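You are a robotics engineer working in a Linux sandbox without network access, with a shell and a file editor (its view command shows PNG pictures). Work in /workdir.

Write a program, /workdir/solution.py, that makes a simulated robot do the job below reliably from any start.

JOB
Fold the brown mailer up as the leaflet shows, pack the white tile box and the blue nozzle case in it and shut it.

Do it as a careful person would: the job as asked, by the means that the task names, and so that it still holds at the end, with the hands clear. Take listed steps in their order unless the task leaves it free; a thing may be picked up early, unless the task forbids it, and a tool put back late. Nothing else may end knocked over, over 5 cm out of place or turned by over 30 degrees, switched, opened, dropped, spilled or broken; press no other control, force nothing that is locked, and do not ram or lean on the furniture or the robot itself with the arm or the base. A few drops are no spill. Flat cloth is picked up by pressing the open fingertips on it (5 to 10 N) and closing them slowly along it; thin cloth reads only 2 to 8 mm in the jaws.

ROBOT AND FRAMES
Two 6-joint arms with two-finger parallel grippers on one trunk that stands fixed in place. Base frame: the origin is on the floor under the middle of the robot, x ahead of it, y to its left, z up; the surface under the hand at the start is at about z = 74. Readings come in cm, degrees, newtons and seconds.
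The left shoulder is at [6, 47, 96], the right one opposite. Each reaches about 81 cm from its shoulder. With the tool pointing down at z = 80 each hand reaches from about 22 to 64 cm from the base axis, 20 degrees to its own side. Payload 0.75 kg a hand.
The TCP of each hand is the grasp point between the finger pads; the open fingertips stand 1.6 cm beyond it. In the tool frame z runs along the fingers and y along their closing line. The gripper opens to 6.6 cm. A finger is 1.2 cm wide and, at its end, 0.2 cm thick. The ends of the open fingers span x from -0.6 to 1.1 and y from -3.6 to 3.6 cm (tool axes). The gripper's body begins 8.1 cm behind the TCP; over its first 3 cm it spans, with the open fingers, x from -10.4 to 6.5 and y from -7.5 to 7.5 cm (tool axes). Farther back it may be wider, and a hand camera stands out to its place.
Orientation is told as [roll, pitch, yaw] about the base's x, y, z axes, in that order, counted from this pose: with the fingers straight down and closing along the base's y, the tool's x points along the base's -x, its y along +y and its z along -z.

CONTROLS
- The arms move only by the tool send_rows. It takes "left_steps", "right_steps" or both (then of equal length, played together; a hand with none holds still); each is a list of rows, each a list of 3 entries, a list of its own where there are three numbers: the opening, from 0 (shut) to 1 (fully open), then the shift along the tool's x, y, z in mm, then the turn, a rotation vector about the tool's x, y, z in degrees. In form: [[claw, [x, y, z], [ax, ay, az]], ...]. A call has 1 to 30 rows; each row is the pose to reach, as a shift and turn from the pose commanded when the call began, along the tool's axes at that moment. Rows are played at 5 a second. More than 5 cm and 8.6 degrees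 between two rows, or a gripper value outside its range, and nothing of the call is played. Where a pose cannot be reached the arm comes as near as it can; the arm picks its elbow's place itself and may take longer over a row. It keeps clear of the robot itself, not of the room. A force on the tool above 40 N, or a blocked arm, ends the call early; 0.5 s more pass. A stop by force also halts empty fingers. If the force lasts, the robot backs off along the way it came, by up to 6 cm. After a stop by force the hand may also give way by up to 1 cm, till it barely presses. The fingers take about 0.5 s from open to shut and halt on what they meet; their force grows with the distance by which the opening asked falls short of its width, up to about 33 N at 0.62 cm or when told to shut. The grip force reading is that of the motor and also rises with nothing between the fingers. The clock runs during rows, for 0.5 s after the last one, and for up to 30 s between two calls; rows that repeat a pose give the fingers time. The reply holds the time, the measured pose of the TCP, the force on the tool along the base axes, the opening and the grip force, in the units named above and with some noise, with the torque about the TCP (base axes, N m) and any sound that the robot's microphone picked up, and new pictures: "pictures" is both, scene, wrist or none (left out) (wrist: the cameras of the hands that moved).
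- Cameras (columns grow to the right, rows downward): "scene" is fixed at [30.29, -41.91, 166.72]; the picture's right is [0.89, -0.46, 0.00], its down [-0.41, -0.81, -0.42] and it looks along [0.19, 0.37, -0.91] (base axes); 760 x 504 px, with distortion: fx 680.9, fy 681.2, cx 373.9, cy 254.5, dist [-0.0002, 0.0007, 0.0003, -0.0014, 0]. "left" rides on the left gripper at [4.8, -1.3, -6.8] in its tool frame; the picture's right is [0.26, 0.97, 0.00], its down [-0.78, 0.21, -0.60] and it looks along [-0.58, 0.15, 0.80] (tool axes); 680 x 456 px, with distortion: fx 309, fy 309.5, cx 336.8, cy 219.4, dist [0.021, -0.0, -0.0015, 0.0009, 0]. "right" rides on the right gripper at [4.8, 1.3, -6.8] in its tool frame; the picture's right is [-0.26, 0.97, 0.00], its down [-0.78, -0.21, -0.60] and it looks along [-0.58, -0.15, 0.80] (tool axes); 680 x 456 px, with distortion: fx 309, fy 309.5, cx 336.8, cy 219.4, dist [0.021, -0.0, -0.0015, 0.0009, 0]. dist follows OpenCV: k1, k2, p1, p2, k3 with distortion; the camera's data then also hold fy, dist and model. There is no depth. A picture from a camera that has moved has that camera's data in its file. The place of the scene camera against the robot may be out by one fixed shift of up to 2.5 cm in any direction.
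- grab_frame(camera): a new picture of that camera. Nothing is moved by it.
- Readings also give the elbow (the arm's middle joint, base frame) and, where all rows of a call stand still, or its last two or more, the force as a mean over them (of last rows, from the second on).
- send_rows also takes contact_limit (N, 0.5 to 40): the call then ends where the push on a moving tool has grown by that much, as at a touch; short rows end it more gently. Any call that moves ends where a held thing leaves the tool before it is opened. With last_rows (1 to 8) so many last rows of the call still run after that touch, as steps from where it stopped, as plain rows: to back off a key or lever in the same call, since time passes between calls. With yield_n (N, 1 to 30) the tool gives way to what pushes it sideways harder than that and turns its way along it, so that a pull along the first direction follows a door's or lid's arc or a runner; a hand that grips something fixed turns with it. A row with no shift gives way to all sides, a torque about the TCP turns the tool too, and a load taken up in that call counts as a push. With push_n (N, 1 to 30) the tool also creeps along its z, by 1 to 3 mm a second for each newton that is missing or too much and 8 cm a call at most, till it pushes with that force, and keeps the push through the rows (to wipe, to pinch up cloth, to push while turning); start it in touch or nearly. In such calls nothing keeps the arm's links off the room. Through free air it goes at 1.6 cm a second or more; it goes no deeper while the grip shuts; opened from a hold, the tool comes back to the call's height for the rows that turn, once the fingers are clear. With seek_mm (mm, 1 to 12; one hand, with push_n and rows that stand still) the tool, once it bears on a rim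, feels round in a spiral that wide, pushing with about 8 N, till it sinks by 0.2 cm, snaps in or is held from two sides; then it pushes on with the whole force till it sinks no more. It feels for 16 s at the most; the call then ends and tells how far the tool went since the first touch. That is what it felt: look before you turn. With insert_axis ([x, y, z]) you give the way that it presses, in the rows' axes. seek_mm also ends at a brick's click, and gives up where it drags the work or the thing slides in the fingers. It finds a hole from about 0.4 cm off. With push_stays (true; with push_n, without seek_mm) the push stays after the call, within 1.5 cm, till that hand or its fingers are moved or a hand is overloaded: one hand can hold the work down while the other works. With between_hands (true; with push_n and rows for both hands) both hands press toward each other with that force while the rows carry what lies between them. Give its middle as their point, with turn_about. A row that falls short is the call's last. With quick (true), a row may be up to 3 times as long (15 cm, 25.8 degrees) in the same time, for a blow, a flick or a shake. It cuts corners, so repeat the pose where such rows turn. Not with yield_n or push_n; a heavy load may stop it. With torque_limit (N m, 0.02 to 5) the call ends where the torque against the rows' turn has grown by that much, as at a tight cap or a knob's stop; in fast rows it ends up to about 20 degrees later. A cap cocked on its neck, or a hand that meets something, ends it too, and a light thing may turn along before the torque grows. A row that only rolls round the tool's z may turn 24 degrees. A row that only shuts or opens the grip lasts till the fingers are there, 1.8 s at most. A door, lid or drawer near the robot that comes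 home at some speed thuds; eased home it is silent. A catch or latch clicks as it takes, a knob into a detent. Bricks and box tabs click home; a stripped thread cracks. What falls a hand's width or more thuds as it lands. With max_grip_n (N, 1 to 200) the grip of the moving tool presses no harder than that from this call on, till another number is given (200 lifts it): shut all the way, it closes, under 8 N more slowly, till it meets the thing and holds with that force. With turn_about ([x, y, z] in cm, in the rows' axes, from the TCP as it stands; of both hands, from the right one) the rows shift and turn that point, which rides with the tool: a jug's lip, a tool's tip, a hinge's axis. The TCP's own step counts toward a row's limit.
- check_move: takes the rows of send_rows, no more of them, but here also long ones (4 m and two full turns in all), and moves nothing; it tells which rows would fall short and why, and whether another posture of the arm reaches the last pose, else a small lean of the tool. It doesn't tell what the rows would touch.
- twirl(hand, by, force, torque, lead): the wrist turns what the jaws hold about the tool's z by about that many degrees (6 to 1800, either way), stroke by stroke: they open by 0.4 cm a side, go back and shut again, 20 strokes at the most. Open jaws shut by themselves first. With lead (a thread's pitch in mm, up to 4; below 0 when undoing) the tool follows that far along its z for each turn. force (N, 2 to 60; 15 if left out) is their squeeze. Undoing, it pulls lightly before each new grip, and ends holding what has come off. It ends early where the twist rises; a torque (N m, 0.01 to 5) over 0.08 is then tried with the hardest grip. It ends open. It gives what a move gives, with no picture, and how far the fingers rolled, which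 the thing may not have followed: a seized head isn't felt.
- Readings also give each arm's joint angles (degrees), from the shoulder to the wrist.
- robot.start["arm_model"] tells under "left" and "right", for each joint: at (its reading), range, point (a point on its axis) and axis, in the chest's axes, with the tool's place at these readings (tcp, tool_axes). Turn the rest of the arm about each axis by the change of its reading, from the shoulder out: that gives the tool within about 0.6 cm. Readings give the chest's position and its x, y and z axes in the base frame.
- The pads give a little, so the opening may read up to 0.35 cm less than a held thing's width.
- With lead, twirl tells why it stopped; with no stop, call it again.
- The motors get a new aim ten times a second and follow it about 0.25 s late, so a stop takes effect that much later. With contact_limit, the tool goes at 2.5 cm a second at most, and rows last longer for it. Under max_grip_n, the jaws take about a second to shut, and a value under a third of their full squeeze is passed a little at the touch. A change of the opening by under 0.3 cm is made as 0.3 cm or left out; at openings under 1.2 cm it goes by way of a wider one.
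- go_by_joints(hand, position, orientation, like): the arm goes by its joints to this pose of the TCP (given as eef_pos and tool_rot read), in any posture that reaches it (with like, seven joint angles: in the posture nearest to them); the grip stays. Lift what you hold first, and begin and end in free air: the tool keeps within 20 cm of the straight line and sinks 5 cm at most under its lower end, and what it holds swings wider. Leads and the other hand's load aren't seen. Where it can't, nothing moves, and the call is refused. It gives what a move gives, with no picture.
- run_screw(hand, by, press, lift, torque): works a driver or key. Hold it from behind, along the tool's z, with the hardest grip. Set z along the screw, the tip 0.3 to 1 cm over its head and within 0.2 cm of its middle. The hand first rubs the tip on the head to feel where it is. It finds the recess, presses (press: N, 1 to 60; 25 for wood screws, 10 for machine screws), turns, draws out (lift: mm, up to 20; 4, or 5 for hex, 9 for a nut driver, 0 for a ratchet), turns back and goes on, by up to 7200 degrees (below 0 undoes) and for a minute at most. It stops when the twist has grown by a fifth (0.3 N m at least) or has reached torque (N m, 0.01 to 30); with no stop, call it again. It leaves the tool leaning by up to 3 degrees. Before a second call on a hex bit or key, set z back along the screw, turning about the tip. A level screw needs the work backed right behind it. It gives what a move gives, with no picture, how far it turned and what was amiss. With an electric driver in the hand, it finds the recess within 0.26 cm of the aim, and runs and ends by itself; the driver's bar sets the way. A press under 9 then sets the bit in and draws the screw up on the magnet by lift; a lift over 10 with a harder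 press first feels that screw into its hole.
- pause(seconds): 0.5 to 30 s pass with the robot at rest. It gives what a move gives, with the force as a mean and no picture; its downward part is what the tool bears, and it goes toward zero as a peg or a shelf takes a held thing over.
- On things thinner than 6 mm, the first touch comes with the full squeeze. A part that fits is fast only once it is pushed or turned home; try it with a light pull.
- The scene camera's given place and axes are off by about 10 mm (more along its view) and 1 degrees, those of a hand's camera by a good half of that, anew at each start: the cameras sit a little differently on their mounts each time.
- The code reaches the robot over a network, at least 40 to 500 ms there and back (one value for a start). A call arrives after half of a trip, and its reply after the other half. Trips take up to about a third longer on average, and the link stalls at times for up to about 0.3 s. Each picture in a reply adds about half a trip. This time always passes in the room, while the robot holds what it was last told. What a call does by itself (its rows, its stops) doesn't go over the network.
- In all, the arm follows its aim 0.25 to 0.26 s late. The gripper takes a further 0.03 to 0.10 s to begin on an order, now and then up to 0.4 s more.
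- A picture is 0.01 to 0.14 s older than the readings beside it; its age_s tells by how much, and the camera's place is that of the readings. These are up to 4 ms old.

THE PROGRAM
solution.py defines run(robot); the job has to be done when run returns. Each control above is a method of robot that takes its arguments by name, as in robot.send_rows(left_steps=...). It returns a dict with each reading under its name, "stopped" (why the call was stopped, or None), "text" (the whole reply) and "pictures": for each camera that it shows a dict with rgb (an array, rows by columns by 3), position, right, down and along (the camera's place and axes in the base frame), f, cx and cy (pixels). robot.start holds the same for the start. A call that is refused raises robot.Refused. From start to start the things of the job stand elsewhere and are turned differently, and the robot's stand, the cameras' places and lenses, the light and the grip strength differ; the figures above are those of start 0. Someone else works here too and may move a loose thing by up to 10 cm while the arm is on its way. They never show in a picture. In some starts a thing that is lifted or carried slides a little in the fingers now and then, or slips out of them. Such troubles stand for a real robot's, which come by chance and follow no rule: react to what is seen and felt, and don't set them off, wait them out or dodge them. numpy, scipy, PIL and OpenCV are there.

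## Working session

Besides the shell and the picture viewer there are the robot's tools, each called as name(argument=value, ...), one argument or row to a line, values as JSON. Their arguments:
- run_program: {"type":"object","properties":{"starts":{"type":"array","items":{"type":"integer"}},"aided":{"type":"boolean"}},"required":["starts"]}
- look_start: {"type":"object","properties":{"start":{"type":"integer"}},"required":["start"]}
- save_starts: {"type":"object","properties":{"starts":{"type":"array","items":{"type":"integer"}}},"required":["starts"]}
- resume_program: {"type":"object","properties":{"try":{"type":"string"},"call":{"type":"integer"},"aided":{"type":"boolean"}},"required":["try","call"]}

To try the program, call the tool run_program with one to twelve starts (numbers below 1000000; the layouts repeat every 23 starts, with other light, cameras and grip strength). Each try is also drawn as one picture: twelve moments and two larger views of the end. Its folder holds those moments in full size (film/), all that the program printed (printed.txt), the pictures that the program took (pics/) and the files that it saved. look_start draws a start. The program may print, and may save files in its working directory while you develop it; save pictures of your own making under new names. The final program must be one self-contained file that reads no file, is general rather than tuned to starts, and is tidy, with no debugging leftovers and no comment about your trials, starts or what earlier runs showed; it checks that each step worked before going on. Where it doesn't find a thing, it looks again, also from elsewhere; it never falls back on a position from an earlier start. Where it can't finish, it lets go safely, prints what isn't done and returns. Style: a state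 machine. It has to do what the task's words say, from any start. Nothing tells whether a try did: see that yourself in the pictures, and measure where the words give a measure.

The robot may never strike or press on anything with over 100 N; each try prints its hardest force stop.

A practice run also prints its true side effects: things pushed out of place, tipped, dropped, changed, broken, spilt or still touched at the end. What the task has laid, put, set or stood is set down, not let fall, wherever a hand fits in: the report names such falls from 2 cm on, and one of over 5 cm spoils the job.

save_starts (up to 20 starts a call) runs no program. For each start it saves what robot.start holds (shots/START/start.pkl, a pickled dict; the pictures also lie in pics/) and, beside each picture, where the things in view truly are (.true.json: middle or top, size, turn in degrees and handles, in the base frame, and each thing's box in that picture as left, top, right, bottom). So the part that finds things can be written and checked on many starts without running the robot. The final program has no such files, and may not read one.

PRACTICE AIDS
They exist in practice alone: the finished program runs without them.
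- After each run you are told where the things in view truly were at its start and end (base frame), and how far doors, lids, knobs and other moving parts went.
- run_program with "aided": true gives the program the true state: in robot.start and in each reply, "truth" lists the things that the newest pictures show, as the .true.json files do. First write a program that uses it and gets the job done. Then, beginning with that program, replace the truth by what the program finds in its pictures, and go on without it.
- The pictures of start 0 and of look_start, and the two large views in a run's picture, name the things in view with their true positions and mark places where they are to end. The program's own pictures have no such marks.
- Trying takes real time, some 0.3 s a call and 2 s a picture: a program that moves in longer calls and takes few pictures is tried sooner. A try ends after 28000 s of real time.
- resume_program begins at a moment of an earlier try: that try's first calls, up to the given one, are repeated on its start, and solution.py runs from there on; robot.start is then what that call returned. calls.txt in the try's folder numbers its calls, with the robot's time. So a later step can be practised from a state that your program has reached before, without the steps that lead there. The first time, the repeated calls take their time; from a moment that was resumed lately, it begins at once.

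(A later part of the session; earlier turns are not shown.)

```bash
cd /workdir; sed -n 300,442p src/f_job.py
```

```text
    def wing_state(self, hand):
        return self.mailer["back"], self.mailer["back"] + self.mailer["lid"], self.mailer[hand + " wing"]

    def take_wing(self, hand, back, slope, wing):
        """Pinch a wing that stands off the table, tilting it to this angle. Tells where on it the fingers are."""
        def key(grip, y=9):
            return wing_key(hand, *self.wing_state(hand), grip, y=y)._replace(R=wing_key(hand, back, slope, wing, 0).R)

        self.travel({hand: [shifted(key(.6, 15), 2 * EZ)]})
        self.go({hand: [key(.6, 13.5), key(.6), key(.2)]}, step=1.5)
        self.pinch(hand, wing_key(hand, back, slope, wing, 0))
        return self.grip_on_wing(hand, back, slope, wing)

    def grip_on_wing(self, hand, back, slope, wing):
        R, t = wing_pose(hand, back, slope - back, wing)
        x, y, _ = R.T @ (self.at(hand) - t)
        return {"x": x, "y": abs(y)}

    def raise_back(self, hand):
        """Draw the back wall well past upright by a wing of the lid, so that it stays up."""
        other, s = OTHER[hand], SIDE[hand]
        pressing = Key(vec(-2.7, 1.5 * s, 8), leaning(-10, aim(other, 0, 68, 180)), 0)
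        flat = self.mailer["back"] < 12
        if flat:
            under = [finger_key(vec(15, s * y, z), wing_key(hand, 0, 0, 42, 0).R, .5, -EZ)
                     for y, z in ((14.5, 5), (14, .7), (10.3, .7))]
            self.take_wall(other)
            self.travel({hand: under[:2]})
            self.slip_under(hand, under[2], 10)
            self.go({other: [self.held(100, press=6), self.held(130, press=6)]}, dwell=1)
            self.go({other: [self.held(90, press=4), self.held(72), self.held(72, .35)]}, dwell=1)
            self.go({other: [self.held(72, .35, height=8), pressing]}, step=2)
            self.holder = None
            self.mailer.expect("front", 68, 4)
            self.mailer.expect(hand + " wing", 8, 4)
            self.mailer.expect("back", 2, 2)
            self.mailer.expect("lid", 0, 2)
            self.look()
        else:
            self.travel({other: [shifted(pressing, 2 * EZ)]})
        self.press_base(other, pressing)
        start = self.mailer["back"]
        if flat:
            self.go({hand: [wing_key(hand, 3, 3, 38, .4, x=13.8, y=8.2)]})
            self.pinch(hand, wing_key(hand, 3, 3, 38, 0, x=13.8, y=8.2), 33)
            require(norm(self.lag(hand)) < 2, "the fingers have not got far enough onto the wing")
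            grip = self.grip_on_wing(hand, 1, 3, 38)
        else:
            grip = self.take_wing(hand, *self.wing_state(hand)[:2], 34)

        def path(back):
            along, across = vec(cos(back), 0, sin(back)), vec(-sin(back), 0, cos(back))
            force = -np.interp(back, (6, 30), (0, 2.5)) * along + np.interp(back, (3, 15, 40, 65, 110, 150), (0, 2, 2.5, 3.8, 4.2, 6)) * across
            slope = np.interp(back, (0, 25, 45, 70, 120, 158), (0, 24, 34, 36, 44, 56))
            return wing_key(hand, back, slope, np.interp(back, (6, 45, 110, 158), (38, 30, 27, 30)), 0, force, **grip)

        for crease, angle, doubt in (("back", 45, 20), ("lid", -30, 15), (hand + " wing", 17, 5)):
            self.mailer.expect(crease, angle, doubt)
        self.follow(hand, path, [angle for angle in (18, 35, 50, 65, 82, 99, 116, 134, 152) if angle > start + 5])
        rest = wing_key(hand, 80, 34, 25, 0, **grip)
        easing = [wing_key(hand, 125, 46, 27, 0, -2 * EZ, **grip), wing_key(hand, 100, 38, 25, 0, -EZ, **grip)]
        self.go(self.braced(hand, easing + [rest, rest._replace(grip=.4)]), step=1)
        self.go({hand: [wing_key(hand, 80, 34, 25, .4, x=13.8, y=14)]}, step=2)
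        self.lift(other, 8 * EZ)
        self.mailer.expect("back", 68, 12)
        self.mailer.expect("lid", -44, 8)
        for side in SIDE:
            self.mailer.expect(side + " back ear", -14, 10)
        self.inspect(*SIDE)
        require(self.mailer["back"] > 56, "it has sprung back")

    def slip_under(self, hand, key, tilt):
        """The holding hand tips the mailer, so that the other can get a finger under its far side."""
        self.go({self.holder: [self.held(), self.held(tilt=tilt)]}, turn=3)
        self.go({hand: [key]})
        self.go({self.holder: [self.held(), self.held(88, press=13)]}, turn=3)

    def follow(self, hand, path, marks):
        """Go along a path from mark to mark, pushing the harder the more the hand trails."""
        push = 0
        for mark in marks:
            key, ahead = path(mark), unit(path(mark + .5).p - path(mark - .5).p)
            for _ in range(3):
                self.go(self.braced(hand, [key._replace(force=key.force + push * ahead)]), step=.6)
                behind = self.lag(hand) @ ahead
                push = np.clip(push + 1.2 * behind, -2, 4)
                if behind < .7:
                    break

    # Ears and side walls

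    def fold_ears(self, hand):
        self.take_wall(OTHER[hand])
        for _ in range(3):
            if self.mailer[hand + " back ear"] < 35:
                self.fold_back_ear(hand)
            if self.mailer[hand + " front ear"] < 55:
                self.flatten_ear(hand, "front")
            self.inspect(hand)
            if self.mailer[hand + " back ear"] >= 35 and self.mailer[hand + " front ear"] >= 55:
                return
        raise Trouble("an ear still stands out")

    def fold_back_ear(self, hand):
        """Push a back ear round from the side, low enough for the fingers to pass under the lid's wing."""
        ear, R, rest = hand + " back ear", aim(hand, 0, 38, -90), self.mailer["back"]

        def key(angle, back, along=3, gap=0, push=0):
            x = np.interp(back, (55, 75), (7.5, 6.9))
            p, n = spot({"back": back, ear: angle}, ear, x, (8 + along) * SIDE[hand], -.1 - gap)
            p = p - .45 * n
            return pad_key(vec(*p[:2], max(p[2], 1.3)), R, 0, push * n)

        start = min(self.mailer[ear], 0) - 5
        first, last = key(start, rest, 3.6, 1.2 - 1.8 * sin(start)), key(70, rest, gap=1.5)
        self.travel({hand: [shifted(first, -4 * R[:, 2])]})
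        self.go({hand: [first]}, step=1.5)
        self.mailer.expect(ear, 58, 32)
        self.go({hand: [key(start + 10, rest, 3.2), key(20, 80, push=1), key(50, 80, push=1.2), key(90, 78, 2.7, push=1.2),
                        key(130, 70, 3.2, push=1.2)]})
        if norm(self.lag(hand)) > 2:
            self.mailer.expect(ear, 15, 25)
        self.go({hand: [key(95, rest, 2.8), last, shifted(last, -3 * R[:, 2])]}, step=1.5)
        self.mailer.expect("back", min(rest, 63), 10)

    def flatten_ear(self, hand, wall):
        """From above, push an ear of an upright wall nearly flat on it, so that it springs back to about square."""
        ear, s = f"{hand} {wall} ear", 1 if wall == "back" else -1
        R = leaning(-24 if wall == "back" else 8, aim(hand, 0, 72, -90))

        def key(angle, gap=0, rise=0, push=0):
            p, n = spot({wall: 90, ear: angle}, ear, 8.4 * s, 11 * SIDE[hand], -.1 - gap)
            return pad_key(p - .55 * n + rise * EZ, R, 0, push * n)

        start = max(-5, min(self.mailer[ear] - 25, 40))
        self.travel({hand: [key(start, .8, 4.5)]})
        self.go({hand: [key(start, .8)]}, step=2)
        self.mailer.expect(ear, 82, 12 if start > 0 else 28)
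        self.go(self.braced(hand, [key(a, push=np.interp(a, (110, 170), (0, 3))) for a in range(10, 171, 20) if a > start]), dwell=1)
        self.go(self.braced(hand, [key(150), key(130), key(130, rise=4.5)]), step=1.5)

    def fold_side(self, hand):
        creases = [f"{hand} {name}" for name in ("outer", "top", "inner")]
```

```bash
cd /workdir; cat src/b_mailer.py src/c_vision.py
```

```text
# ------------------------------------------------------------------ mailer
# The mailer's frame has its origin on the table under the middle of the base,
# x toward the lid, y to the left. Outlines are those of the flat blank.

CARD = .28
Panel = namedtuple("Panel", "parent hinge out outline")


def arc(x, y, radius, start, end, count):
    return [(x + radius * cos(a), y + radius * sin(a)) for a in np.linspace(start, end, count)]


def mirrored(half):
    return half + [(x, -y) for x, y in half[::-1]]


def lay_out_panels():
    panels = {
        "base": Panel(None, ZERO, EX, mirrored([(-4.64, 8.33), (4.64, 8.33)])),
        "front": Panel("base", -4.64 * EX, -EX, mirrored(arc(-10.7, 0, 1.1, 15, 90, 4) + [(-10.7, 8), (-4.64, 8)])),
        "back": Panel("base", 4.64 * EX, EX, mirrored([(4.64, 8), (10.75, 8)])),
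        "lid": Panel("back", 10.75 * EX, EX, mirrored([(10.75, 7.2), (19.7, 7.2)])),
        "tuck": Panel("lid", 19.7 * EX, EX, mirrored([(19.7, 6.7)] + arc(22.9, 4.4, 2.3, 90, 0, 5))),
    }
    ear = [(4.95, 8), (10.55, 8), (10.45, 9.7), (8.9, 12.2), (5.3, 12.2), (4.95, 11.9)]
    wing = [(10.95, 7.2), (11.6, 9.2), (13, 11), (14.9, 12.3), (17.2, 12.3), (19.1, 7.2)]
    for side, s in SIDE.items():
        for name, parent, outline in (
                ("front ear", "front", [(-x, y) for x, y in ear]),
                ("back ear", "back", ear),
                ("wing", "lid", wing),
                ("outer", "base", [(-4.78, 8.33), (4.78, 8.33), (4.78, 14.43), (-4.78, 14.43)]),
                ("top", side + " outer", [(-4.38, 14.43), (4.38, 14.43), (4.38, 15.1), (-4.38, 15.1)]),
                ("inner", side + " top", [(-4.35, 15.1), (4.35, 15.1), (4.05, 21.05), (-4.05, 21.05)])):
            panels[f"{side} {name}"] = Panel(parent, s * outline[0][1] * EY, s * EY, [(x, s * y) for x, y in outline])
    return panels


PANELS = lay_out_panels()


def fold(angles):
    """Turn and shift of every panel for the given crease angles."""
    poses = {"base": (np.eye(3), ZERO)}
    for name, panel in list(PANELS.items())[1:]:
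        R, t = poses[panel.parent]
        Q = rot(np.cross(panel.out, EZ) * angles.get(name, 0))
        hinge = panel.hinge + EZ * CARD / 2
        poses[name] = R @ Q, t + R @ (hinge - Q @ hinge)
    return poses


def spot(angles, name, x, y, z=0.0):
    """Where a point of the flat blank lies once folded, and the way its panel's inner face looks."""
    R, t = fold(angles)[name]
    return R @ vec(x, y, z) + t, R[:, 2]


# ------------------------------------------------------------------ vision

CARD_WARMTH = .125


def disc(radius):
    return cv2.getStructuringElement(cv2.MORPH_ELLIPSE, (2 * int(radius) + 1,) * 2)


def grid(middle, reach, step, height):
    """Points of a level square, rows along x and columns along y."""
    span = np.arange(-round(reach / step), round(reach / step) + 1) * step
    x, y = np.meshgrid(middle[0] + span, middle[1] + span, indexing="ij")
    return np.stack([x, y, np.full_like(x, height)], -1)


class View:
    """A picture freed of distortion, sorted into card, table and neither, with its camera's pose."""

    def __init__(self, picture, position, axes, play):
        self.position, self.axes, self.play = position, axes, play
        self.focal, self.middle = vec(picture["f"], picture["fy"]), vec(picture["cx"], picture["cy"])
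        lens = np.vstack([np.c_[np.diag(self.focal), self.middle], EZ])
        rgb = cv2.undistort(picture["rgb"], lens, np.array(picture["dist"], float))
        red, green, blue = cv2.split(cv2.GaussianBlur(rgb.astype(np.float32), (0, 0), .8))
        total = red + green + blue + 20
        warmth, greenness = (red - blue) / total, (2 * green - red - blue) / total
        counts = np.histogram(warmth[total > 270], 50, (-.05, -.05 + 2 * CARD_WARMTH))[0]
        cast = -.05 + CARD_WARMTH * (np.argmax(np.convolve(counts[:25] + counts[25:], [1, 2, 1], "same")) + .5) / 25
        self.brown = (warmth - np.float32(cast)) / np.float32(CARD_WARMTH)
        neutral = (np.abs(self.brown) < .3) & (total > 270)
        lit = neutral | (np.abs(self.brown - 1) < .3)
        self.light = total / np.float32(np.percentile((total * (1 + .35 * self.brown))[lit], 85) if lit.any() else 500)
        self.green = greenness - np.float32(np.median(greenness[lit]) if lit.any() else 0)
        self.card = (self.brown > .5) & (self.light > .25)
        self.table = (np.abs(self.brown) < .3) & (self.light > .55)
        self.votes = self.card.astype(np.float32) - self.table
        self.edges, self.normals = self.trace()

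    def trace(self):
        """Points on the border between card and table, and the border's outward normals."""
        card = cv2.morphologyEx(self.card.astype(np.uint8), cv2.MORPH_OPEN, disc(1))
        beside_table = cv2.dilate(cv2.erode(self.table.astype(np.uint8), disc(1)), disc(4))
        rows, columns = np.nonzero((card > cv2.erode(card, disc(1))) & (beside_table > 0))
        smooth = cv2.GaussianBlur(self.brown, (0, 0), 1.2)
        slope = np.stack([cv2.Sobel(smooth, cv2.CV_32F, *order)[rows, columns] for order in ((1, 0), (0, 1))], 1)
        normals = -slope / (np.linalg.norm(slope, axis=1, keepdims=True) + 1e-9)
        points, across = np.c_[columns, rows], np.linspace(-2.5, 3.5, 13)
        if len(points):
            profile = self.sample(self.brown, points[:, None] + normals[:, None] * across[:, None])
            share = np.clip(profile / np.maximum(profile[:, :1], .6), 0, 1)
            points = points + normals * (across[0] + .5 * share.sum(1, keepdims=True) - .25)
        return points[::2], normals[::2]

    def moved(self, change):
        other = copy.copy(self)
        other.position, other.axes = self.position + change[:3], rot(change[3:]) @ self.axes
        return other

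    def project(self, points):
        """Pixels and depths of points; what lies behind the camera falls outside the picture."""
        seen = (points - self.position) @ self.axes
        depth = seen[..., 2:]
        return np.where(depth > 1, seen[..., :2] / np.maximum(depth, 1) * self.focal + self.middle, -9), depth[..., 0]

    @staticmethod
    def sample(image, pixels):
        return cv2.remap(image.astype(np.float32), pixels.astype(np.float32), None, cv2.INTER_LINEAR)

    def at(self, image, points):
        return self.sample(image, self.project(points)[0])

    def scale(self, point):
        """Pixels to the centimetre at a point."""
        return self.focal[0] / max(norm(point - self.position), 15)

    def silhouette(self, polygons):
        mask = np.zeros(self.card.shape, np.uint8)
        for polygon in polygons:
            seen = (polygon - self.position) @ self.axes
            if seen[:, 2].min() < 1:
                kept = []
                for a, b in zip(seen, np.roll(seen, -1, 0)):
                    if a[2] >= 1:
                        kept.append(a)
                    if (a[2] >= 1) != (b[2] >= 1):
                        kept.append(a + (b - a) * (1 - a[2]) / (b[2] - a[2]))
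                seen = np.reshape(kept, (-1, 3))
            if len(seen):
                pixels = seen[:, :2] / seen[:, 2:] * self.focal + self.middle
                cv2.fillPoly(mask, [np.round(8 * pixels).astype(np.int32)], 1, shift=3)
        return mask


def sample_outlines():
    """Evenly spaced points on every panel's outline: panel number, point, direction and outward normal."""
    samples = []
    for number, corners in enumerate(CORNERS):
        following = np.roll(corners, -1, 0)
        winding = np.sign(np.cross(corners, following)[:, 2].sum())
        for a, b in zip(corners, following):
            count = round(norm(b - a) / .3)
            samples += [(number, a + (b - a) * (i + .5) / count, unit(b - a), winding * np.cross(unit(b - a), EZ))
                        for i in range(count)]
    return [np.array(column) for column in zip(*samples)]


def lineage(name):
    return [name] + lineage(PANELS[name].parent) if name else []


CREASES = list(PANELS)[1:]
CORNERS = [np.array([(x, y, CARD / 2) for x, y in panel.outline]) for panel in PANELS.values()]
OWNER, POINTS, ALONG, OUTWARD = sample_outlines()
MOVED_BY = np.array([[crease in lineage(name) for crease in CREASES] for name in PANELS])


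class Mailer:
    """What is known of the mailer: its pose, its crease angles and how uncertain each angle is."""

    def __init__(self, origin, yaw):
        self.origin, self.axes = origin, rot(yaw * EZ)
        self.angles = dict.fromkeys(CREASES, 0.0)
        self.doubt = dict.fromkeys(CREASES, .01)

    def __getitem__(self, crease):
        return self.angles[crease]

    @property
    def yaw(self):
        return heading(self.axes[:, 0])

    def expect(self, crease, angle, doubt):
        self.angles[crease], self.doubt[crease] = angle, doubt

    def changed(self, change):
        """A copy that is shifted, turned and folded by this much."""
        other = copy.copy(self)
        other.origin, other.axes = self.origin + change[:3], rot(change[3:6]) @ self.axes
        other.angles = {crease: self[crease] + more for crease, more in zip(CREASES, change[6:])}
        return other

    def poses(self):
        return [(self.axes @ R, self.axes @ t + self.origin) for R, t in fold(self.angles).values()]

    def polygons(self):
        return [corners @ R.T + t for corners, (R, t) in zip(CORNERS, self.poses())]

    def cover(self, views):
        """Square centimetres of card less those of table that the model covers in the pictures."""
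        polygons = self.polygons()
        return sum(view.votes[view.silhouette(polygons) > 0].sum() / view.scale(self.origin) ** 2 for view in views)

    def misfit(self, view):
        """Square centimetres of table that a picture shows well inside the model's outline."""
        scale = view.scale(self.origin)
        inside = cv2.distanceTransform(view.silhouette(self.polygons()), cv2.DIST_L2, 3) / scale
        return np.sum(view.table & (inside > .5)) / scale ** 2

    def search(self, view, reach, turn):
        """Slide and turn the outline over a picture to where it fits best. Tells the share of it that is seen."""
        step, size = .5, 30
        ground = grid(self.origin, reach + size, step, self.origin[2])
        votes = view.at(view.votes, ground)
        fits = []
        for angle in np.arange(-turn, turn + 1, 3):
            shape = np.zeros((2 * round(size / step) + 1,) * 2, np.uint8)
            for polygon in self.changed(np.r_[ZERO, angle * EZ, np.zeros(len(CREASES))]).polygons():
                rays = polygon - view.position
                shadow = view.position + rays * (self.origin[2] - view.position[2]) / rays[:, 2:] - self.origin
                cv2.fillPoly(shape, [np.round(8 * (shadow[:, 1::-1] + size) / step).astype(np.int32)], 1, shift=3)
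            scores = cv2.matchTemplate(votes, 2 * shape.astype(np.float32) - cv2.dilate(shape, disc(4)), cv2.TM_CCORR)
            place = np.unravel_index(scores.argmax(), scores.shape)
            fits.append((scores[place] / (2 * shape.sum()), angle, *(np.array(place) * step - reach)))
        share, angle, x, y = max(fits)
        self.origin, self.axes = self.origin + vec(x, y, 0), rot(angle * EZ) @ self.axes
        return share

    def scan(self, views):
        """Try each uncertain crease over its likely range and keep the angle that explains the pictures best."""
        change = np.zeros(6 + len(CREASES))
        loose = [(6 + i, self.doubt[crease]) for i, crease in enumerate(CREASES) if self.doubt[crease] > 9]
        for index, doubt in loose * 2:
            def merit(more):
                change[index] = more
                return self.changed(change).cover(views) - (more / doubt) ** 2
            change[index] = max(np.linspace(-3, 3, 19) * doubt, key=merit)
        return change

    def residuals(self, view, gate):
        """How far the border in a picture lies from the model's outline, with slopes and weights."""
        poses = self.poses()
        R, t = (np.array(part)[OWNER] for part in zip(*poses))
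        points, along, outward = (np.einsum("nij,nj->ni", R, v) for v in (POINTS, ALONG, OUTWARD))
        points += t
        normals = np.cross(points - view.position, along)
        normals *= np.sign(np.sum(normals * outward, 1, keepdims=True)) / np.linalg.norm(normals, axis=1, keepdims=True)
        points += R[:, :, 2] * np.sign(np.sum(normals * R[:, :, 2], 1, keepdims=True)) * CARD / 2
        pixels, depth = view.project(points)
        free = view.at(1 - view.silhouette(self.polygons()), (points + .35 * normals)[None])[0] > .9
        shown = np.flatnonzero(free & (depth > 3))
        if not len(shown) or not len(view.edges):
            return np.zeros(0), np.zeros((0, 12 + len(CREASES))), np.zeros(0)
        flat = (normals[shown] @ view.axes)[:, :2]
        flat /= np.linalg.norm(flat, axis=1, keepdims=True) + 1e-9
        reach = (gate + .15) * view.scale(self.origin) + 1
        distance, nearest = cKDTree(np.c_[pixels[shown], flat * reach]).query(np.c_[view.edges, view.normals * reach])
        matched, i = distance < reach, shown[nearest[distance < reach]]
        P, n, size = points[i], normals[i], depth[i] / view.focal[0]
        rays = np.c_[(view.edges[matched] - view.middle) / view.focal, np.ones(len(i))] @ view.axes.T * depth[i, None]
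        miss = np.sum(n * (P - view.position - rays), 1)
        creases = [np.cross(P - Q @ (panel.hinge + EZ * CARD / 2) - s, n) @ (Q @ np.cross(panel.out, EZ))
                   for panel, (Q, s) in list(zip(PANELS.values(), poses))[1:]]
        slopes = np.c_[n, np.radians(np.cross(P - self.origin, n)), np.radians(creases).T * MOVED_BY[OWNER[i]],
                       -n, -np.radians(np.cross(rays, n))]
        noise = np.maximum(.04 + .3 * size, gate / 6)
        return miss, slopes, size / noise ** 2 / (1 + (3 * miss / gate) ** 2)

    def adjust(self, views, pose_doubt, start=None):
        """Fit pose, creases and cameras to the borders in the pictures. Gives their changes and the information."""
        own = 6 + len(CREASES)
        prior = np.concatenate([pose_doubt, list(self.doubt.values())] + [view.play for view in views]) ** -2.0
        change = np.zeros(len(prior))
        if start is not None:
            change[:own] = start
        for gate in (3, 2.2, 1.6, 1.2, .9, .7, .5, .4, .3, .3, .3):
            information, pull = np.diag(prior), -prior * change
            for k, view in enumerate(views):
                used = np.r_[:own, own + 6 * k:own + 6 * k + 6]
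                miss, slopes, weights = self.changed(change).residuals(view.moved(change[used[own:]]), gate)
                information[np.ix_(used, used)] += slopes.T * weights @ slopes
                pull[used] -= slopes.T * weights @ miss
            change += np.linalg.solve(information, pull)
        return change, information

    def observe(self, views, shift, turn):
        """The mailer as the pictures show it, if it has moved by about this shift and turn."""
        pose_doubt = vec(shift, shift, .03, .5, .5, turn)
        start = self.scan(views)
        if start.any():
            moved = self.adjust(views, pose_doubt, start)[0]
            start = np.r_[moved[:6], self.changed(np.r_[moved[:6], 0 * start[6:]]).scan(views)[6:]]
        change, information = self.adjust(views, pose_doubt, start)
        seen = self.changed(change)
        seen.doubt = dict(zip(CREASES, np.sqrt(np.diag(np.linalg.inv(information)))[6:]))
        seen.origin[2], seen.axes = self.origin[2], rot(seen.yaw * EZ)
        return seen
```

```bash
cd /workdir; cat src/e_bench.py
```

```text
# -------------------------------------------------------------------- keys
# Where a hand has to be to work on a panel, in the mailer's frame.

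def leaning(angle, R):
    """Tool axes with the wrist swung toward the lid."""
    return rot(angle * EY) @ R


def wall_key(hand, angle=90, grip=0, press=0, height=3.7, tilt=0, y=4.8):
    """The fingers astride the front wall; a tilt raises the far side of the mailer."""
    s = SIDE[hand]
    edge, tilted = 8.33 * s * EY, rot(-s * tilt * EX)
    p = vec(-4.64, y * s, CARD / 2) + rot((angle - 90) * EY) @ (height * EZ)
    return Key(edge + tilted @ (p - edge), tilted @ leaning(max(angle, 83) - 90, aim(hand, 0, 70, 180)), grip, -press * EZ)


def wing_pose(hand, back, lid, wing):
    return fold({"back": back, "lid": lid, hand + " wing": wing})[hand + " wing"]


def wing_key(hand, back, slope, wing, grip, force=ZERO, x=14.5, y=9):
    """The fingers astride a wing, from its tip. Slope is the lid's angle to the table."""
    R, t = wing_pose(hand, back, slope - back, wing)
    return Key(R @ vec(x, SIDE[hand] * y, CARD / 2) + t, tool(-SIDE[hand] * R[:, 1], -R[:, 0]), grip, force)


def flap_key(hand, outer, top, inner, elevation, grip, along, gap=.1):
    """The upper finger against the outside of an inner side wall."""
    s = SIDE[hand]
    angles = {hand + " outer": outer, hand + " top": top, hand + " inner": inner}
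    p = spot(angles, hand + " inner", 0, s * (15.1 + along), -gap)[0]
    return finger_key(p, aim(hand, 0, elevation, -90), grip, vec(0, -s * sin(elevation), cos(elevation)))


def outer_key(hand, outer, elevation, grip, gap=.1):
    """The lower finger against an outer side wall."""
    s = SIDE[hand]
    p = spot({hand + " outer": outer}, hand + " outer", 0, s * 11.2, -gap)[0]
    return finger_key(p, aim(hand, 0, elevation, -90), grip, vec(0, s * sin(elevation), -cos(elevation)))


def tuck_key(hand, lid, tuck, grip=0, force=ZERO, y=5.2):
    """The fingers astride the tuck flap, from its end."""
    R, t = fold({"back": 90, "lid": lid, "tuck": tuck})["tuck"]
    return pad_key(R @ vec(22.6, SIDE[hand] * y, CARD / 2) + t, tool(-SIDE[hand] * R[:, 1], R[:, 0]), grip, force)


def backstop_key(hand, gap=0, rise=0, push=0):
    """Two open fingers behind the back wall."""
    R = aim(hand, 0, 56, -90)
    R = rot(21 * R[:, 1] * np.sign(R[1, 1])) @ R
    return Key(vec(4.8 + gap, .6 * SIDE[hand], 4 + rise) - R[:, 0], R, .8, -push * EX)


def guide_key(hand, lid, tuck, lean, grip, gap=0, force=ZERO):
    """The open hand over the lid's edge with its front finger on the tuck flap."""
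    p = spot({"back": 90, "lid": lid, "tuck": tuck}, "tuck", 23.9, .8 * SIDE[hand], -gap)[0]
    return finger_key(p + .2 * EZ, leaning(-lean, aim(hand, 0, 66, 180)), grip, -EX, force)


def guide_force(lid, tuck):
    """The force on the tuck flap that balances the springs of both creases."""
    tuck_moment, lid_moment = (.25 * m for m in (min(tuck - 48, .415 * tuck + 7), .415 * lid + 7))
    across = max(0, tuck_moment / 4.2)
    along = (across * (4.2 + 8.95 * cos(tuck)) - lid_moment) / (8.95 * sin(tuck))
    a = lid + tuck
    return (across * vec(-cos(a), 0, -sin(a)) + along * vec(sin(a), 0, -cos(a))) * [.5, 1, .7]


def lid_key(hand, lid, lean, grip, press):
    """The open hand over the lid's edge with its rear finger on the lid."""
    p = spot({"back": 90, "lid": lid}, "lid", 14.85, .8 * SIDE[hand])[0]
    return finger_key(p + .2 * EZ, leaning(-lean, aim(hand, 0, 66, 180)), grip, EX, -press * EZ)


def thing_key(hand, place, height, grip, slant=0):
    """The fingers astride a thing, in the base frame. Coming down at a slant keeps it in the camera's view."""
    turn = rot((wrap(place.yaw + 40 * SIDE[hand], 180) - 40 * SIDE[hand]) * EZ)
    return pad_key(place.p + height * turn @ vec(-slant, 0, 1), turn @ leaning(-10, tool(-EZ, -EX)), grip)


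# ------------------------------------------------------------------- bench

GRASP_HEIGHT = .4
SLANT = .36
# Where the hands wait, by turns, while the table is searched.
LOOKOUTS = ((28, 32), (44, 32), (34, 16))


class Bench(Rig):
    """Keeps track of the mailer and the things, and has the skills that several steps share."""

    def __init__(self, robot):
        super().__init__(robot)
        self.cameras = Cameras(self)
        self.mailer = None
        self.places = {}
        self.loads = {}
        self.workplace = None
        self.holder = None
        self.grip_frame = None

    # Looking

    def adopt(self, mailer):
        self.mailer, self.origin, self.axes = mailer, mailer.origin, mailer.axes

    def look(self, *hands, shift=.6, turn=3):
        """Update the mailer from the scene camera and these hands' cameras. Tells how far it has moved."""
        views = [self.cameras.view(camera) for camera in ("scene", *hands)]
        known, creep = self.mailer, 3
        known.doubt = {crease: np.hypot(doubt, creep) if doubt > .1 else doubt for crease, doubt in known.doubt.items()}
        seen = known.observe(views, shift, turn)
        if max(map(seen.misfit, views)) > 6:
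            moved = copy.copy(known)
            moved.search(views[0], 14, 30)
            moved.doubt = {crease: max(doubt, 12) if doubt > .1 else doubt for crease, doubt in known.doubt.items()}
            seen = max(seen, moved.observe(views, 1, 4), key=lambda mailer: mailer.cover(views))
        require(seen.misfit(views[0]) < 40, "the mailer does not look as it should")
        seen.doubt = {crease: np.clip(doubt, 1, 8) if known.doubt[crease] > .1 else .01 for crease, doubt in seen.doubt.items()}
        self.adopt(seen)
        return norm(seen.origin - known.origin) + abs(wrap(seen.yaw - known.yaw)) / 6

    def vantage(self, hand):
        """The key from which a hand sees the mailer from the side."""
        return self.cameras.key(hand, aim(hand, 40, 52, -90), vec(3, 2 * SIDE[hand], 4), 29)

    def inspect(self, *hands):
        self.travel({hand: [self.vantage(hand)] for hand in hands})
        return self.look(*hands)

    def stand_back(self, x, y):
        self.travel({hand: [self.from_base(Key(vec(x, y * s, TABLE + 26), aim(hand, 0, 78, -90), 1))]
                     for hand, s in SIDE.items()})

    # Holding the mailer

    def pinch(self, hand, key, force=30):
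        """Shut the fingers at a key, and make sure that there is card between them."""
        self.go({hand: [key]}, dwell=2, max_grip_n=force)
        require(self.arms[hand].width > .1, "the fingers missed the card")

    def press_base(self, hand, above):
        """Hold the mailer down with the shut fingertips, straight below a key."""
        key = above._replace(p=vec(*above.p[:2], CARD + max(0, -above.R[2, 0])))
        self.go({hand: [shifted(key, 3 * EZ)]}, step=3.5)
        self.go({hand: [shifted(key, .9 * EZ), key, key._replace(force=-13 * EZ)]}, step=1.2)

    def braced(self, hand, keys):
        """Paths for both hands, with the other one bearing what this one pushes sideways."""
        still = self.key(OTHER[hand])
        return {hand: keys, OTHER[hand]: [still._replace(force=vec(*-.9 * key.force[:2], still.force[2])) for key in keys]}

    def held(self, *arguments, **options):
        """A wall key for the hand that holds the mailer, which goes by where it took hold."""
        key, (origin, axes) = wall_key(self.holder, *arguments, **options), self.grip_frame
        return self.from_base(key._replace(p=origin + axes @ key.p, R=axes @ key.R))

    def pinch_wall(self, hand, angle):
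        self.pinch(hand, wall_key(hand, angle), 25)
        self.go({hand: [wall_key(hand, angle, press=4), wall_key(hand, press=10)]})
        self.mailer.expect("front", 90, 1)
        self.leave_wall()
        self.holder, self.grip_frame = hand, (self.origin, self.axes)

    def take_wall(self, hand):
        """Hold the mailer by its front wall with this hand alone, and slide it back if it has strayed."""
        if self.holder != hand:
            for _ in range(3):
                angle = np.clip(self.mailer["front"], 60, 90)
                self.travel({hand: [wall_key(hand, angle, .5, height=9.5)]})
                if self.look() < 1:
                    break
            self.go({hand: [wall_key(hand, angle, .5, height=8), wall_key(hand, angle, .5), wall_key(hand, angle, .2)]}, step=1.5)
            self.pinch_wall(hand, angle)
        if self.strayed() > 2:
            origin, axes = self.grip_frame
            turn = self.workplace.axes @ self.axes.T
            self.go({hand: [self.held(press=1)]})
            self.grip_frame = self.workplace.origin + turn @ (origin - self.origin), turn @ axes
            self.go({hand: [self.held(press=1), self.held(press=10)]}, turn=3)
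            self.adopt(self.mailer.changed(np.r_[self.workplace.origin - self.origin, rotvec(turn), np.zeros(len(CREASES))]))
            self.look()

    def leave_wall(self, angle=90):
        if self.holder:
            hand = self.holder
            self.go({hand: [self.held(angle), self.held(angle, .4)]}, dwell=2)
            self.go({hand: [self.held(angle, .4, height=8.5), self.held(angle, .4, height=10, y=10)]}, step=2)
            self.holder = None

    def strayed(self):
        return norm(self.origin - self.workplace.origin) + abs(wrap(self.mailer.yaw - self.workplace.yaw)) / 4

    def withdraw(self, hand):
        """Let go of whatever a hand holds and draw it out the way its fingers point."""
        arm = self.arms[hand]
        arm.goal, arm.force = arm.measured.copy(), ZERO
        key = self.key(hand)._replace(grip=min(1, (arm.width + 1) / 6.6))
        back = -key.R[:, 2] * np.clip(20 - key.p[2], 0, 6)
        self.go({hand: [key]}, dwell=2)
        self.go({hand: [shifted(key, back), shifted(key, back + max(0, 12 - (key.p + back)[2]) * EZ)]}, step=1.5)

    # Handling the things

    def spot_thing(self, thing, cameras, middle, reach, base=TABLE):
        for camera in cameras:
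            for place in find_thing(thing, self.cameras.view(camera), middle, reach, base):
                return place
        return None

    def find(self, *things):
        """Search the table for things, with the hands here and there."""
        self.places.update(dict.fromkeys(things))
        for lookout in LOOKOUTS:
            self.stand_back(*lookout)
            for view in map(self.cameras.view, ("scene", *SIDE)):
                for thing in things:
                    seen = [place for place in find_thing(thing, view, vec(42, 0, TABLE), 62, TABLE) if 15 < place.p[0] < 72]
                    self.places[thing] = self.places[thing] or next(iter(seen), None)
                if all(map(self.places.get, things)):
                    return
        raise Trouble(" and ".join(f"the {thing.name}" for thing in things if not self.places[thing]) + " cannot be seen")

    def reaches(self, hand, place):
        return all(self.posture(hand, self.from_base(thing_key(hand, place, height, 1, SLANT))) is not None for height in (0, 12))

    def slide(self, hand, thing, by, R, floor=0):
        """Slide a thing with the fingertips on top of it; the shift and the tool's axes are in the base frame."""
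        key = self.from_base(pad_key(vec(*self.places[thing].p[:2], TABLE + floor + thing.height), R))
        way = self.axes.T @ by
        pressed = key._replace(force=-4 * EZ + unit(way))
        self.places[thing] = None
        self.travel({hand: [shifted(key, 8 * EZ)]})
        self.go({hand: [shifted(key, 1.5 * EZ), key, pressed, shifted(pressed, way)]})
        self.lift(hand, 8 * EZ)

    def pull_nearer(self, hand, thing):
        """Slide a thing that lies too far off toward the shoulder."""
        p = self.places[thing].p
        away = (p - self.arms[hand].shoulder) * [1, 1, 0]
        for lean in (22, 32, 42):
            R = rot(heading(away) * EZ) @ leaning(-lean, tool(-EZ, -EX))
            if self.posture(hand, self.from_base(Key(p + 10 * EZ, R, 0))) is not None:
                break
        self.slide(hand, thing, -unit(away) * max(3, norm(away) - 56), R)

    def pick(self, thing):
        """Take a thing by its long sides, looking again on the way down. Gives the hand that holds it."""
        for _ in range(5):
            if not self.places[thing]:
                self.find(thing)
            place = self.places[thing]
            hand = "left" if place.p[1] > self.workplace.origin[1] else "right"
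            if not self.reaches(hand, place):
                self.pull_nearer(hand, thing)
                continue
            self.travel({hand: [self.from_base(thing_key(hand, place, 12, 1, SLANT))]})
            for height, drift in ((6, 3), (3.5, 1), (GRASP_HEIGHT, 1)):
                seen = self.places[thing] = self.spot_thing(thing, (hand, "scene"), place.p, 14)
                if not seen or norm(seen.p - place.p) > drift or not self.reaches(hand, seen):
                    self.lift(hand, max(0, 12 - self.key(hand).p[2]) * EZ)
                    break
                place = seen
                key = self.from_base(thing_key(hand, place, height, 1, SLANT * (height > 1)))
                self.go({hand: [shifted(key, 2.5 * EZ), key]}, step=1.2 if height < 1 else 2)
                if height == 3.5:
                    self.settle(hand)
            else:
                self.places[thing], self.loads[hand] = None, (thing, place)
                require(self.at(hand)[2] < 1.2, f"a finger came down on the {thing.name}")
                self.go({hand: [key._replace(grip=0)]}, dwell=2, max_grip_n=12)
                self.check_grip(hand, thing)
                return hand
        raise Trouble(f"the {thing.name} could not be picked up")

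    def put_back(self, hand):
        """If a hand still carries a thing, lower it where it was taken up."""
        if hand in self.loads:
            thing, place = self.loads.pop(hand)
            self.check_grip(hand, thing)
            key, goal = self.key(hand), self.from_base(thing_key(hand, place, GRASP_HEIGHT, 0))
            height = 8.5 if abs(key.p[1]) < 20 else key.p[2]
            self.go({hand: [k._replace(p=vec(*k.p[:2], height)) for k in (key, goal)] + [goal]}, step=1.2, dwell=1)

    def check_grip(self, hand, thing):
        require(abs(self.arms[hand].width - thing.width) < .6, f"the {thing.name} is not in the hand")

    def set_down(self, hand, thing, key):
        """Lower a thing that hangs over its place, allowing for how it sits in the fingers."""
        self.check_grip(hand, thing)
        p, R = self.arms[hand].tip(self.arms[hand].measured)
        between = p + .45 * R[:, 0]
        seen = self.spot_thing(thing, (hand,), between, 3, between[2] - GRASP_HEIGHT)
        if seen:
            key = shifted(key, self.axes.T @ (between - seen.p) * [1, 1, 0])
        self.go({hand: [key._replace(p=vec(*key.p[:2], self.key(hand).p[2]))]})
        self.settle(hand)
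        self.go({hand: [shifted(key, 1.5 * EZ)]}, step=1.5)
        self.go({hand: [key]}, step=.5, dwell=1)
        opened = key._replace(grip=(thing.width + .7) / 6.6)
        self.go({hand: [opened]}, dwell=2)
        del self.loads[hand]
        self.go({hand: [shifted(opened, 11 * EZ)]}, step=2)
```

```bash
cd /workdir; cat dev/lab.py; cat dev/ov.py
```

```text
"""development harness round the program in src/"""
import resource,sys,os,glob,pickle,builtins,copy,types,time,traceback
import numpy as np
np.set_printoptions(precision=2,suppress=True,linewidth=200)
sys.path.insert(0,'/workdir/dev')
for _f in sorted(glob.glob(os.environ.get('SRC','/workdir/src')+'/*.py')): exec(compile(open(_f).read(),_f,'exec'),globals())
_out=None; DRY=False
def print(*a):
    global _out
    if DRY: return builtins.print(*a)
    _out=_out or open('out.txt','w'); builtins.print(*a,file=_out,flush=True)
SHORT={'front':'F','back':'B','lid':'L','tuck':'T'}
for _s in SIDE:
    for _n,_k in(('front ear','FE'),('back ear','BE'),('wing','W'),('outer','O'),('top','P'),('inner','I')): SHORT[f'{_s} {_n}']=_s[0]+_k
TRUE={'front wall':'front','back wall':'back','lid':'lid','tuck flap':'tuck'}
for _s in SIDE:
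    for _n,_k in(('front ear','front ear'),('back ear','back ear'),('lid wing','wing'),('outer wall','outer'),('wall top','top'),('inner wall','inner')): TRUE[f'{_s} {_n}']=f'{_s} {_k}'
NAMES={TILES:'white tile box',NOZZLES:'blue nozzle case'}
class Stop(BaseException): pass
def where(depth=2):
    f=sys._getframe(depth); o=[]
    while f and len(o)<2:
        if f.f_code.co_filename.endswith(('e_bench.py','f_job.py')) and f.f_code.co_name not in('<lambda>','run'): o.append(f'{f.f_code.co_name}:{f.f_lineno}')
        f=f.f_back
    return '<'.join(o)
class LabCameras(Cameras):
    def view(s,camera):
        v=super().view(camera); g=s.rig; v.number=g.pictures; g.pictures+=1; return v
    def sight(s,view):
        ok=super().sight(view); g=s.rig
        g.records.append(dict(kind='sight',n=g.n,ok=ok,views=[meta(view)],blank=s.blanks[-1],truth=g.T.get('brown mailer')))
        if not ok: print(f'   sight {view.camera} pic{view.number} REJECTED')
        return ok
    def calibrate(s):
        m=super().calibrate(); g=s.rig
        print('   calibrated',len(s.sightings),'rms',np.sqrt((s.misses**2).mean(1)).round(1),g.pose_error(m))
        for h,a in g.arms.items(): print('    ',h,a.errors)
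        print('     scene',s.scene_errors); return m
def meta(v): return dict(number=v.number,camera=v.camera,position=v.position,axes=v.axes,play=v.play,joints=v.joints)
class LabJob(Job):
    stop_at=None; verbose=True
    def __init__(s,robot):
        s.n=0; s.pictures=0; s.A={}; s.T={}; s.last=dict(robot.start); s.last.pop('pictures',None); s.records=[]; s.fresh=set()
        super().__init__(robot); s.cameras.__class__=LabCameras; s.note(robot.start)
    def note(s,r):
        for t in r.get('truth',[]):
            s.T[t['name']]=t; n=t['name'].replace('brown mailer ','')
            if 'now' in t: s.A[TRUE.get(n,n)]=t['now']; s.fresh.add(TRUE.get(n,n))
    def call(s,control,**k):
        if os.path.exists('/workdir/dev/deadline') and time.time()>float(open('/workdir/dev/deadline').read()): print('WALL CLOCK'); raise Stop()
        s.n+=1
        r=super().call(control,**k); s.last.update({k:v for k,v in r.items() if k not in('pictures','truth')})
        if control!='grab_frame': s.fresh=set()
        s.note(r)
        ex=[l for l in r.get('text','').split('\n') if l and not l.startswith(('time','left_','right_','chest','left joints','right joints','stops so far'))]
        if ex and control!='grab_frame': print('  !!',s.n,ex)
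        if control=='send_rows' and s.verbose: s.show(where(),*[h for h in SIDE if h+'_steps' in k])
        return r
    def angles_text(s): return ' '.join(f"{SHORT.get(k,k)}={v:.0f}{'' if k in s.fresh else '?'}" for k,v in s.A.items() if abs(v)>1.5 and not(s.mailer and s.mailer.doubt.get(k,1)<.1 and abs(v-s.mailer[k])<6))
    def show(s,tag='',*hands):
        o=f" #{s.n} {s.last.get('time'):.0f}s {tag}"
        for h in hands: o+=f" |{h[0]}{s.at(h).round(1)} d{-s.lag(h).round(1)} F{(s.axes.T@s.last[h+'_contact_force']).round(0).astype(int)} w{s.last[h+'_gripper_width']}"
        m=s.T.get('brown mailer')
        if m and s.mailer: o+=' |'+s.pose_error(s.mailer)
        print(o,s.angles_text())
    def pose_error(s,m):
        t=s.T.get('brown mailer')
        if not t: return f'at {m.origin[:2]} {m.yaw:.1f}'
        return f"err{(m.origin[:2]-t['centre'][:2]).round(1)} {wrap(m.yaw-t['yaw']-90):.0f}"+(f" tilt{t['tilt']}" if t['tilt'] else '')
    def look(s,*hands,**k):
        known=copy.deepcopy(s.mailer); views=[]; real=s.cameras.view
        def spy(c): views.append(real(c)); return views[-1]
        s.cameras.view=spy; t0=time.process_time()
        try: return super().look(*hands,**k)
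        finally:
            del s.cameras.view; m=s.mailer; dt=time.process_time()-t0
            s.records.append(dict(kind='look',n=s.n,state=s.state.name,where=where(),known=known,views=[meta(v) for v in views],k=k,seen=copy.deepcopy(m),A={c:s.A[c] for c in s.fresh},truth=s.T.get('brown mailer'),keys={h:(s.arms[h].tip(s.arms[h].measured),s.arms[h].width) for h in SIDE}))
            o=[]
            for c in CREASES:
                if m.doubt[c]>.1 or abs(s.A.get(c,m[c])-m[c])>6:
                    tr=f'/{s.A[c]:.0f}' if c in s.fresh else ''
                    o.append(f"{SHORT[c]}={m[c]:.0f}{tr}"+('!' if tr and abs(s.A[c]-m[c])>6 else ''))
            print(f"LOOK #{s.n} p{views[0].number if views else ''} {where()} {''.join(h[0] for h in hands)} {s.pose_error(m)} mis{[round(m.misfit(v)) for v in views]} {' '.join(o)} ({dt:.1f}s)")
    def spot_thing(s,thing,cameras,middle,reach,*a):
        n0=s.pictures; p=super().spot_thing(thing,cameras,middle,reach,*a); t=s.T.get(NAMES[thing])
        print(f"SPOT #{s.n} p{n0}-{s.pictures-1} {where()} {thing.name}",'NONE' if not p else f"{p.p} {p.yaw:.0f}"+(f" err{(p.p[:2]-t['centre'][:2]).round(2)} {wrap(p.yaw-t['yaw'],180):.0f}" if t else ''))
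        return p
    def find(s,*things):
        n0=s.pictures
        try: return super().find(*things)
        finally:
            for thing in things:
                p=s.places[thing]; t=s.T.get(NAMES[thing])
                print(f"FIND #{s.n} p{n0}-{s.pictures-1} {thing.name}",'NONE' if not p else f"{p.p} {p.yaw:.0f}"+(f" err{(p.p[:2]-t['centre'][:2]).round(2)} {wrap(p.yaw-t['yaw'],180):.0f}" if t else ''))
    def choose_workplace(s):
        w=super().choose_workplace(); print('   workplace',w.origin); return w
    def steps(s):
        def wrapped(state,f):
            def g():
                s.checkpoint()
                if s.stop_at==state.name: raise Stop()
                print(f"== {state.name} #{s.n} {s.last.get('time'):.0f}s {time.strftime('%H:%M')}",s.angles_text())
                try: return f()
                except Trouble as e:
                    print('TROUBLE',e,'at',[f'{x.name}:{x.lineno}' for x in traceback.extract_tb(e.__traceback__) if '/src' in x.filename][-5:]); raise
            return g
        return {k:wrapped(k,f) for k,f in super().steps().items()}
    def checkpoint(s):
        if DRY: return
        keep={k:s.__dict__.pop(k) for k in('robot','records')}
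        pickle.dump(s,open(f'ck_{s.n}_{s.state.name}.pkl','wb')); s.__dict__.update(keep)
        pickle.dump(s.records,open('records.pkl','wb'))
def lab_run(robot,resume=None,stop_at=None,cls=None,before=None):
    if resume:
        g=pickle.load(open(glob.glob(f'/workdir/runs/{resume[0]}/ck_{resume[1]}_*.pkl')[0],'rb')); g.robot=robot; g.records=[]; g.pictures=0
        if cls: g.__class__=cls
    else: g=(cls or LabJob)(robot)
    g.stop_at=stop_at
    try:
        if before: before(g)
        g.run()
    except Stop: pass
    finally:
        print(f"== END #{g.n} {g.last.get('time')}s {g.state.name} tries",{k.name:v for k,v in g.attempts.items() if v>1},g.angles_text(),f'cpu {time.process_time():.0f} rss {resource.getrusage(0).ru_maxrss//1024}',time.strftime('%H:%M'))
        g.checkpoint()
def load_view(run,m):
    import json
    f=[x for x in sorted(glob.glob(f'/workdir/runs/{run}/pics/*.png')) if not os.path.basename(x).startswith('000')][m['number']]
    assert m['camera'] in f,(f,m)
    c=json.load(open(f[:-3]+'json')); c['rgb']=cv2.imread(f)[...,::-1].copy()
    v=View(c,m['position'],m['axes'],m['play']); v.camera,v.joints,v.number,v.file,v.rgb=m['camera'],m['joints'],m['number'],f,c['rgb']; return v
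"""overlay: ov.py run n [n...]: the looks at these calls, seen (red) and truth (green)"""
import sys; sys.path.insert(0,'/workdir/dev')
from lab import *
print=builtins.print
def true_mailer(r):
    m=copy.deepcopy(r['seen']); m.angles.update(r['A']); return m
def draw(v,ms,w=500):
    lens=np.vstack([np.c_[np.diag(v.focal),v.middle],EZ]); im=cv2.resize(v.rgb[...,::-1],None,fx=2,fy=2)
    for e in v.edges: cv2.circle(im,tuple(np.round(2*e).astype(int)),1,(255,255,0),-1)
    for m,c in ms:
        for P in m.polygons():
            px,d=v.project(P)
            if d.min()>1: cv2.polylines(im,[np.round(2*px).astype(np.int32)],True,c,1,cv2.LINE_AA)
    if v.camera=='scene':
        c=np.round(2*v.project(ms[0][0].origin+vec(5,0,3))[0]).astype(int); im=cv2.getRectSubPix(im,(600,400),(float(c[0]),float(c[1])))
    else: im=cv2.rotate(im,cv2.ROTATE_180)
    return cv2.resize(im,(w,w*2//3),interpolation=cv2.INTER_AREA)
if __name__=='__main__':
    ims=[]
    for a in sys.argv[1:]:
        if 'start' in a: run=a; R=pickle.load(open(f'/workdir/runs/{run}/records.pkl','rb')); continue
        r=[r for r in R if r['n']==int(a) and r['kind']=='look'][0]
        for m in r['views']:
            im=draw(load_view(run,m),[(r['seen'],(0,0,255))],int(os.environ.get('W',500))); cv2.putText(im,f"{run} #{a} {m['camera']}",(3,14),0,.45,(0,255,255),1); ims.append(im)
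    n=1500//ims[0].shape[1]
    while len(ims)%n: ims.append(ims[0]*0)
    cv2.imwrite('/tmp/a.png',np.vstack([np.hstack(ims[i:i+n]) for i in range(0,len(ims),n)]))
```

```bash
cd /workdir; for d in runs/058_*; do echo $d; grep -n 'shut:709' $d/out.txt | grep LOOK | cut -c1-220 | head -3; done
```

```text
runs/058_start0
420:LOOK #449 p112 inspect:132<shut:709 lr err[-0.3 -0. ] -0 mis[0, 0, 0] F=90/89 B=91/91 L=84/92! T=90/88 lW=91/91 rW=95/91 (0.7s)
runs/058_start1
446:LOOK #478 p122 inspect:132<shut:709 lr err[ 0.7 -0. ] 1 mis[0, 0, 0] F=90/89 B=91/91 L=86/92 T=89/88 lW=90/90 rW=86/89 (0.7s)
runs/058_start12
423:LOOK #455 p118 inspect:132<shut:709 lr err[-0.7  0.2] -0 mis[0, 0, 0] F=90/89 B=91/91 L=83/92! T=79/88! lW=91/90 lP=90/80! lI=90/99! rW=89/90 (0.7s)
runs/058_start15
559:LOOK #582 p145 inspect:132<shut:709 lr err[0.5 0.1] 1 mis[0, 0, 0] F=90/89 B=91/91 L=84/92! T=92/88 lW=92/91 rW=93/90 (1.1s)
635:LOOK #658 p163 inspect:132<shut:709 lr err[0.5 0.1] 0 mis[0, 0, 0] F=90/89 B=91/91 L=84/92! T=90/88 lW=92/91 rW=94/90 (1.0s)
runs/058_start16
434:LOOK #466 p117 inspect:132<shut:709 lr err[0. 0.] -0 mis[0, 0, 0] F=90/89 B=91/91 L=84/92! T=90/88 lW=91/92 rW=92/89 (0.9s)
runs/058_start17
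434:LOOK #466 p120 inspect:132<shut:709 lr err[0.1 0.1] 1 mis[0, 0, 0] F=90/89 B=91/91 L=84/92! T=88/88 lW=92/91 rW=91/89 (0.7s)
runs/058_start18
420:LOOK #447 p113 inspect:132<shut:709 lr err[ 0. -0.] -0 mis[0, 0, 0] F=90/89 B=91/91 L=85/92! T=90/88 lW=93/92 rW=88/90 (1.0s)
runs/058_start2
472:LOOK #501 p123 inspect:132<shut:709 lr err[1.  0.1] 0 mis[0, 0, 0] F=90/89 B=91/91 L=84/92! T=92/88 lW=91/91 rW=89/90 (0.5s)
runs/058_start21
490:LOOK #515 p126 inspect:132<shut:709 lr err[0.3 0.2] 1 mis[0, 0, 0] F=90/89 B=91/91 L=84/92! T=86/88 lW=92/90 rW=94/91 (1.0s)
runs/058_start6
448:LOOK #486 p129 inspect:132<shut:709 lr err[-0.   0.2] -0 mis[0, 0, 0] F=90/89 B=90/91 L=83/92! T=90/88 lW=92/92 lP=90/80! lI=90/99! rW=86/89 (0.7s)
runs/058_start7
522:LOOK #555 p139 inspect:132<shut:709 lr err[ 0.5 -0.1] 0 mis[0, 0, 0] F=90/89 B=91/91 L=85/92! T=89/88 lW=91/90 lP=90/80! lI=90/99! rW=87/89 (0.9s)
runs/058_start9
432:LOOK #463 p115 inspect:132<shut:709 lr err[-0.3  0.2] 0 mis[0, 0, 0] F=90/89 B=91/91 L=83/92! T=91/88 lW=93/93 lP=90/81! lI=90/98! rW=91/90 (0.5s)
```

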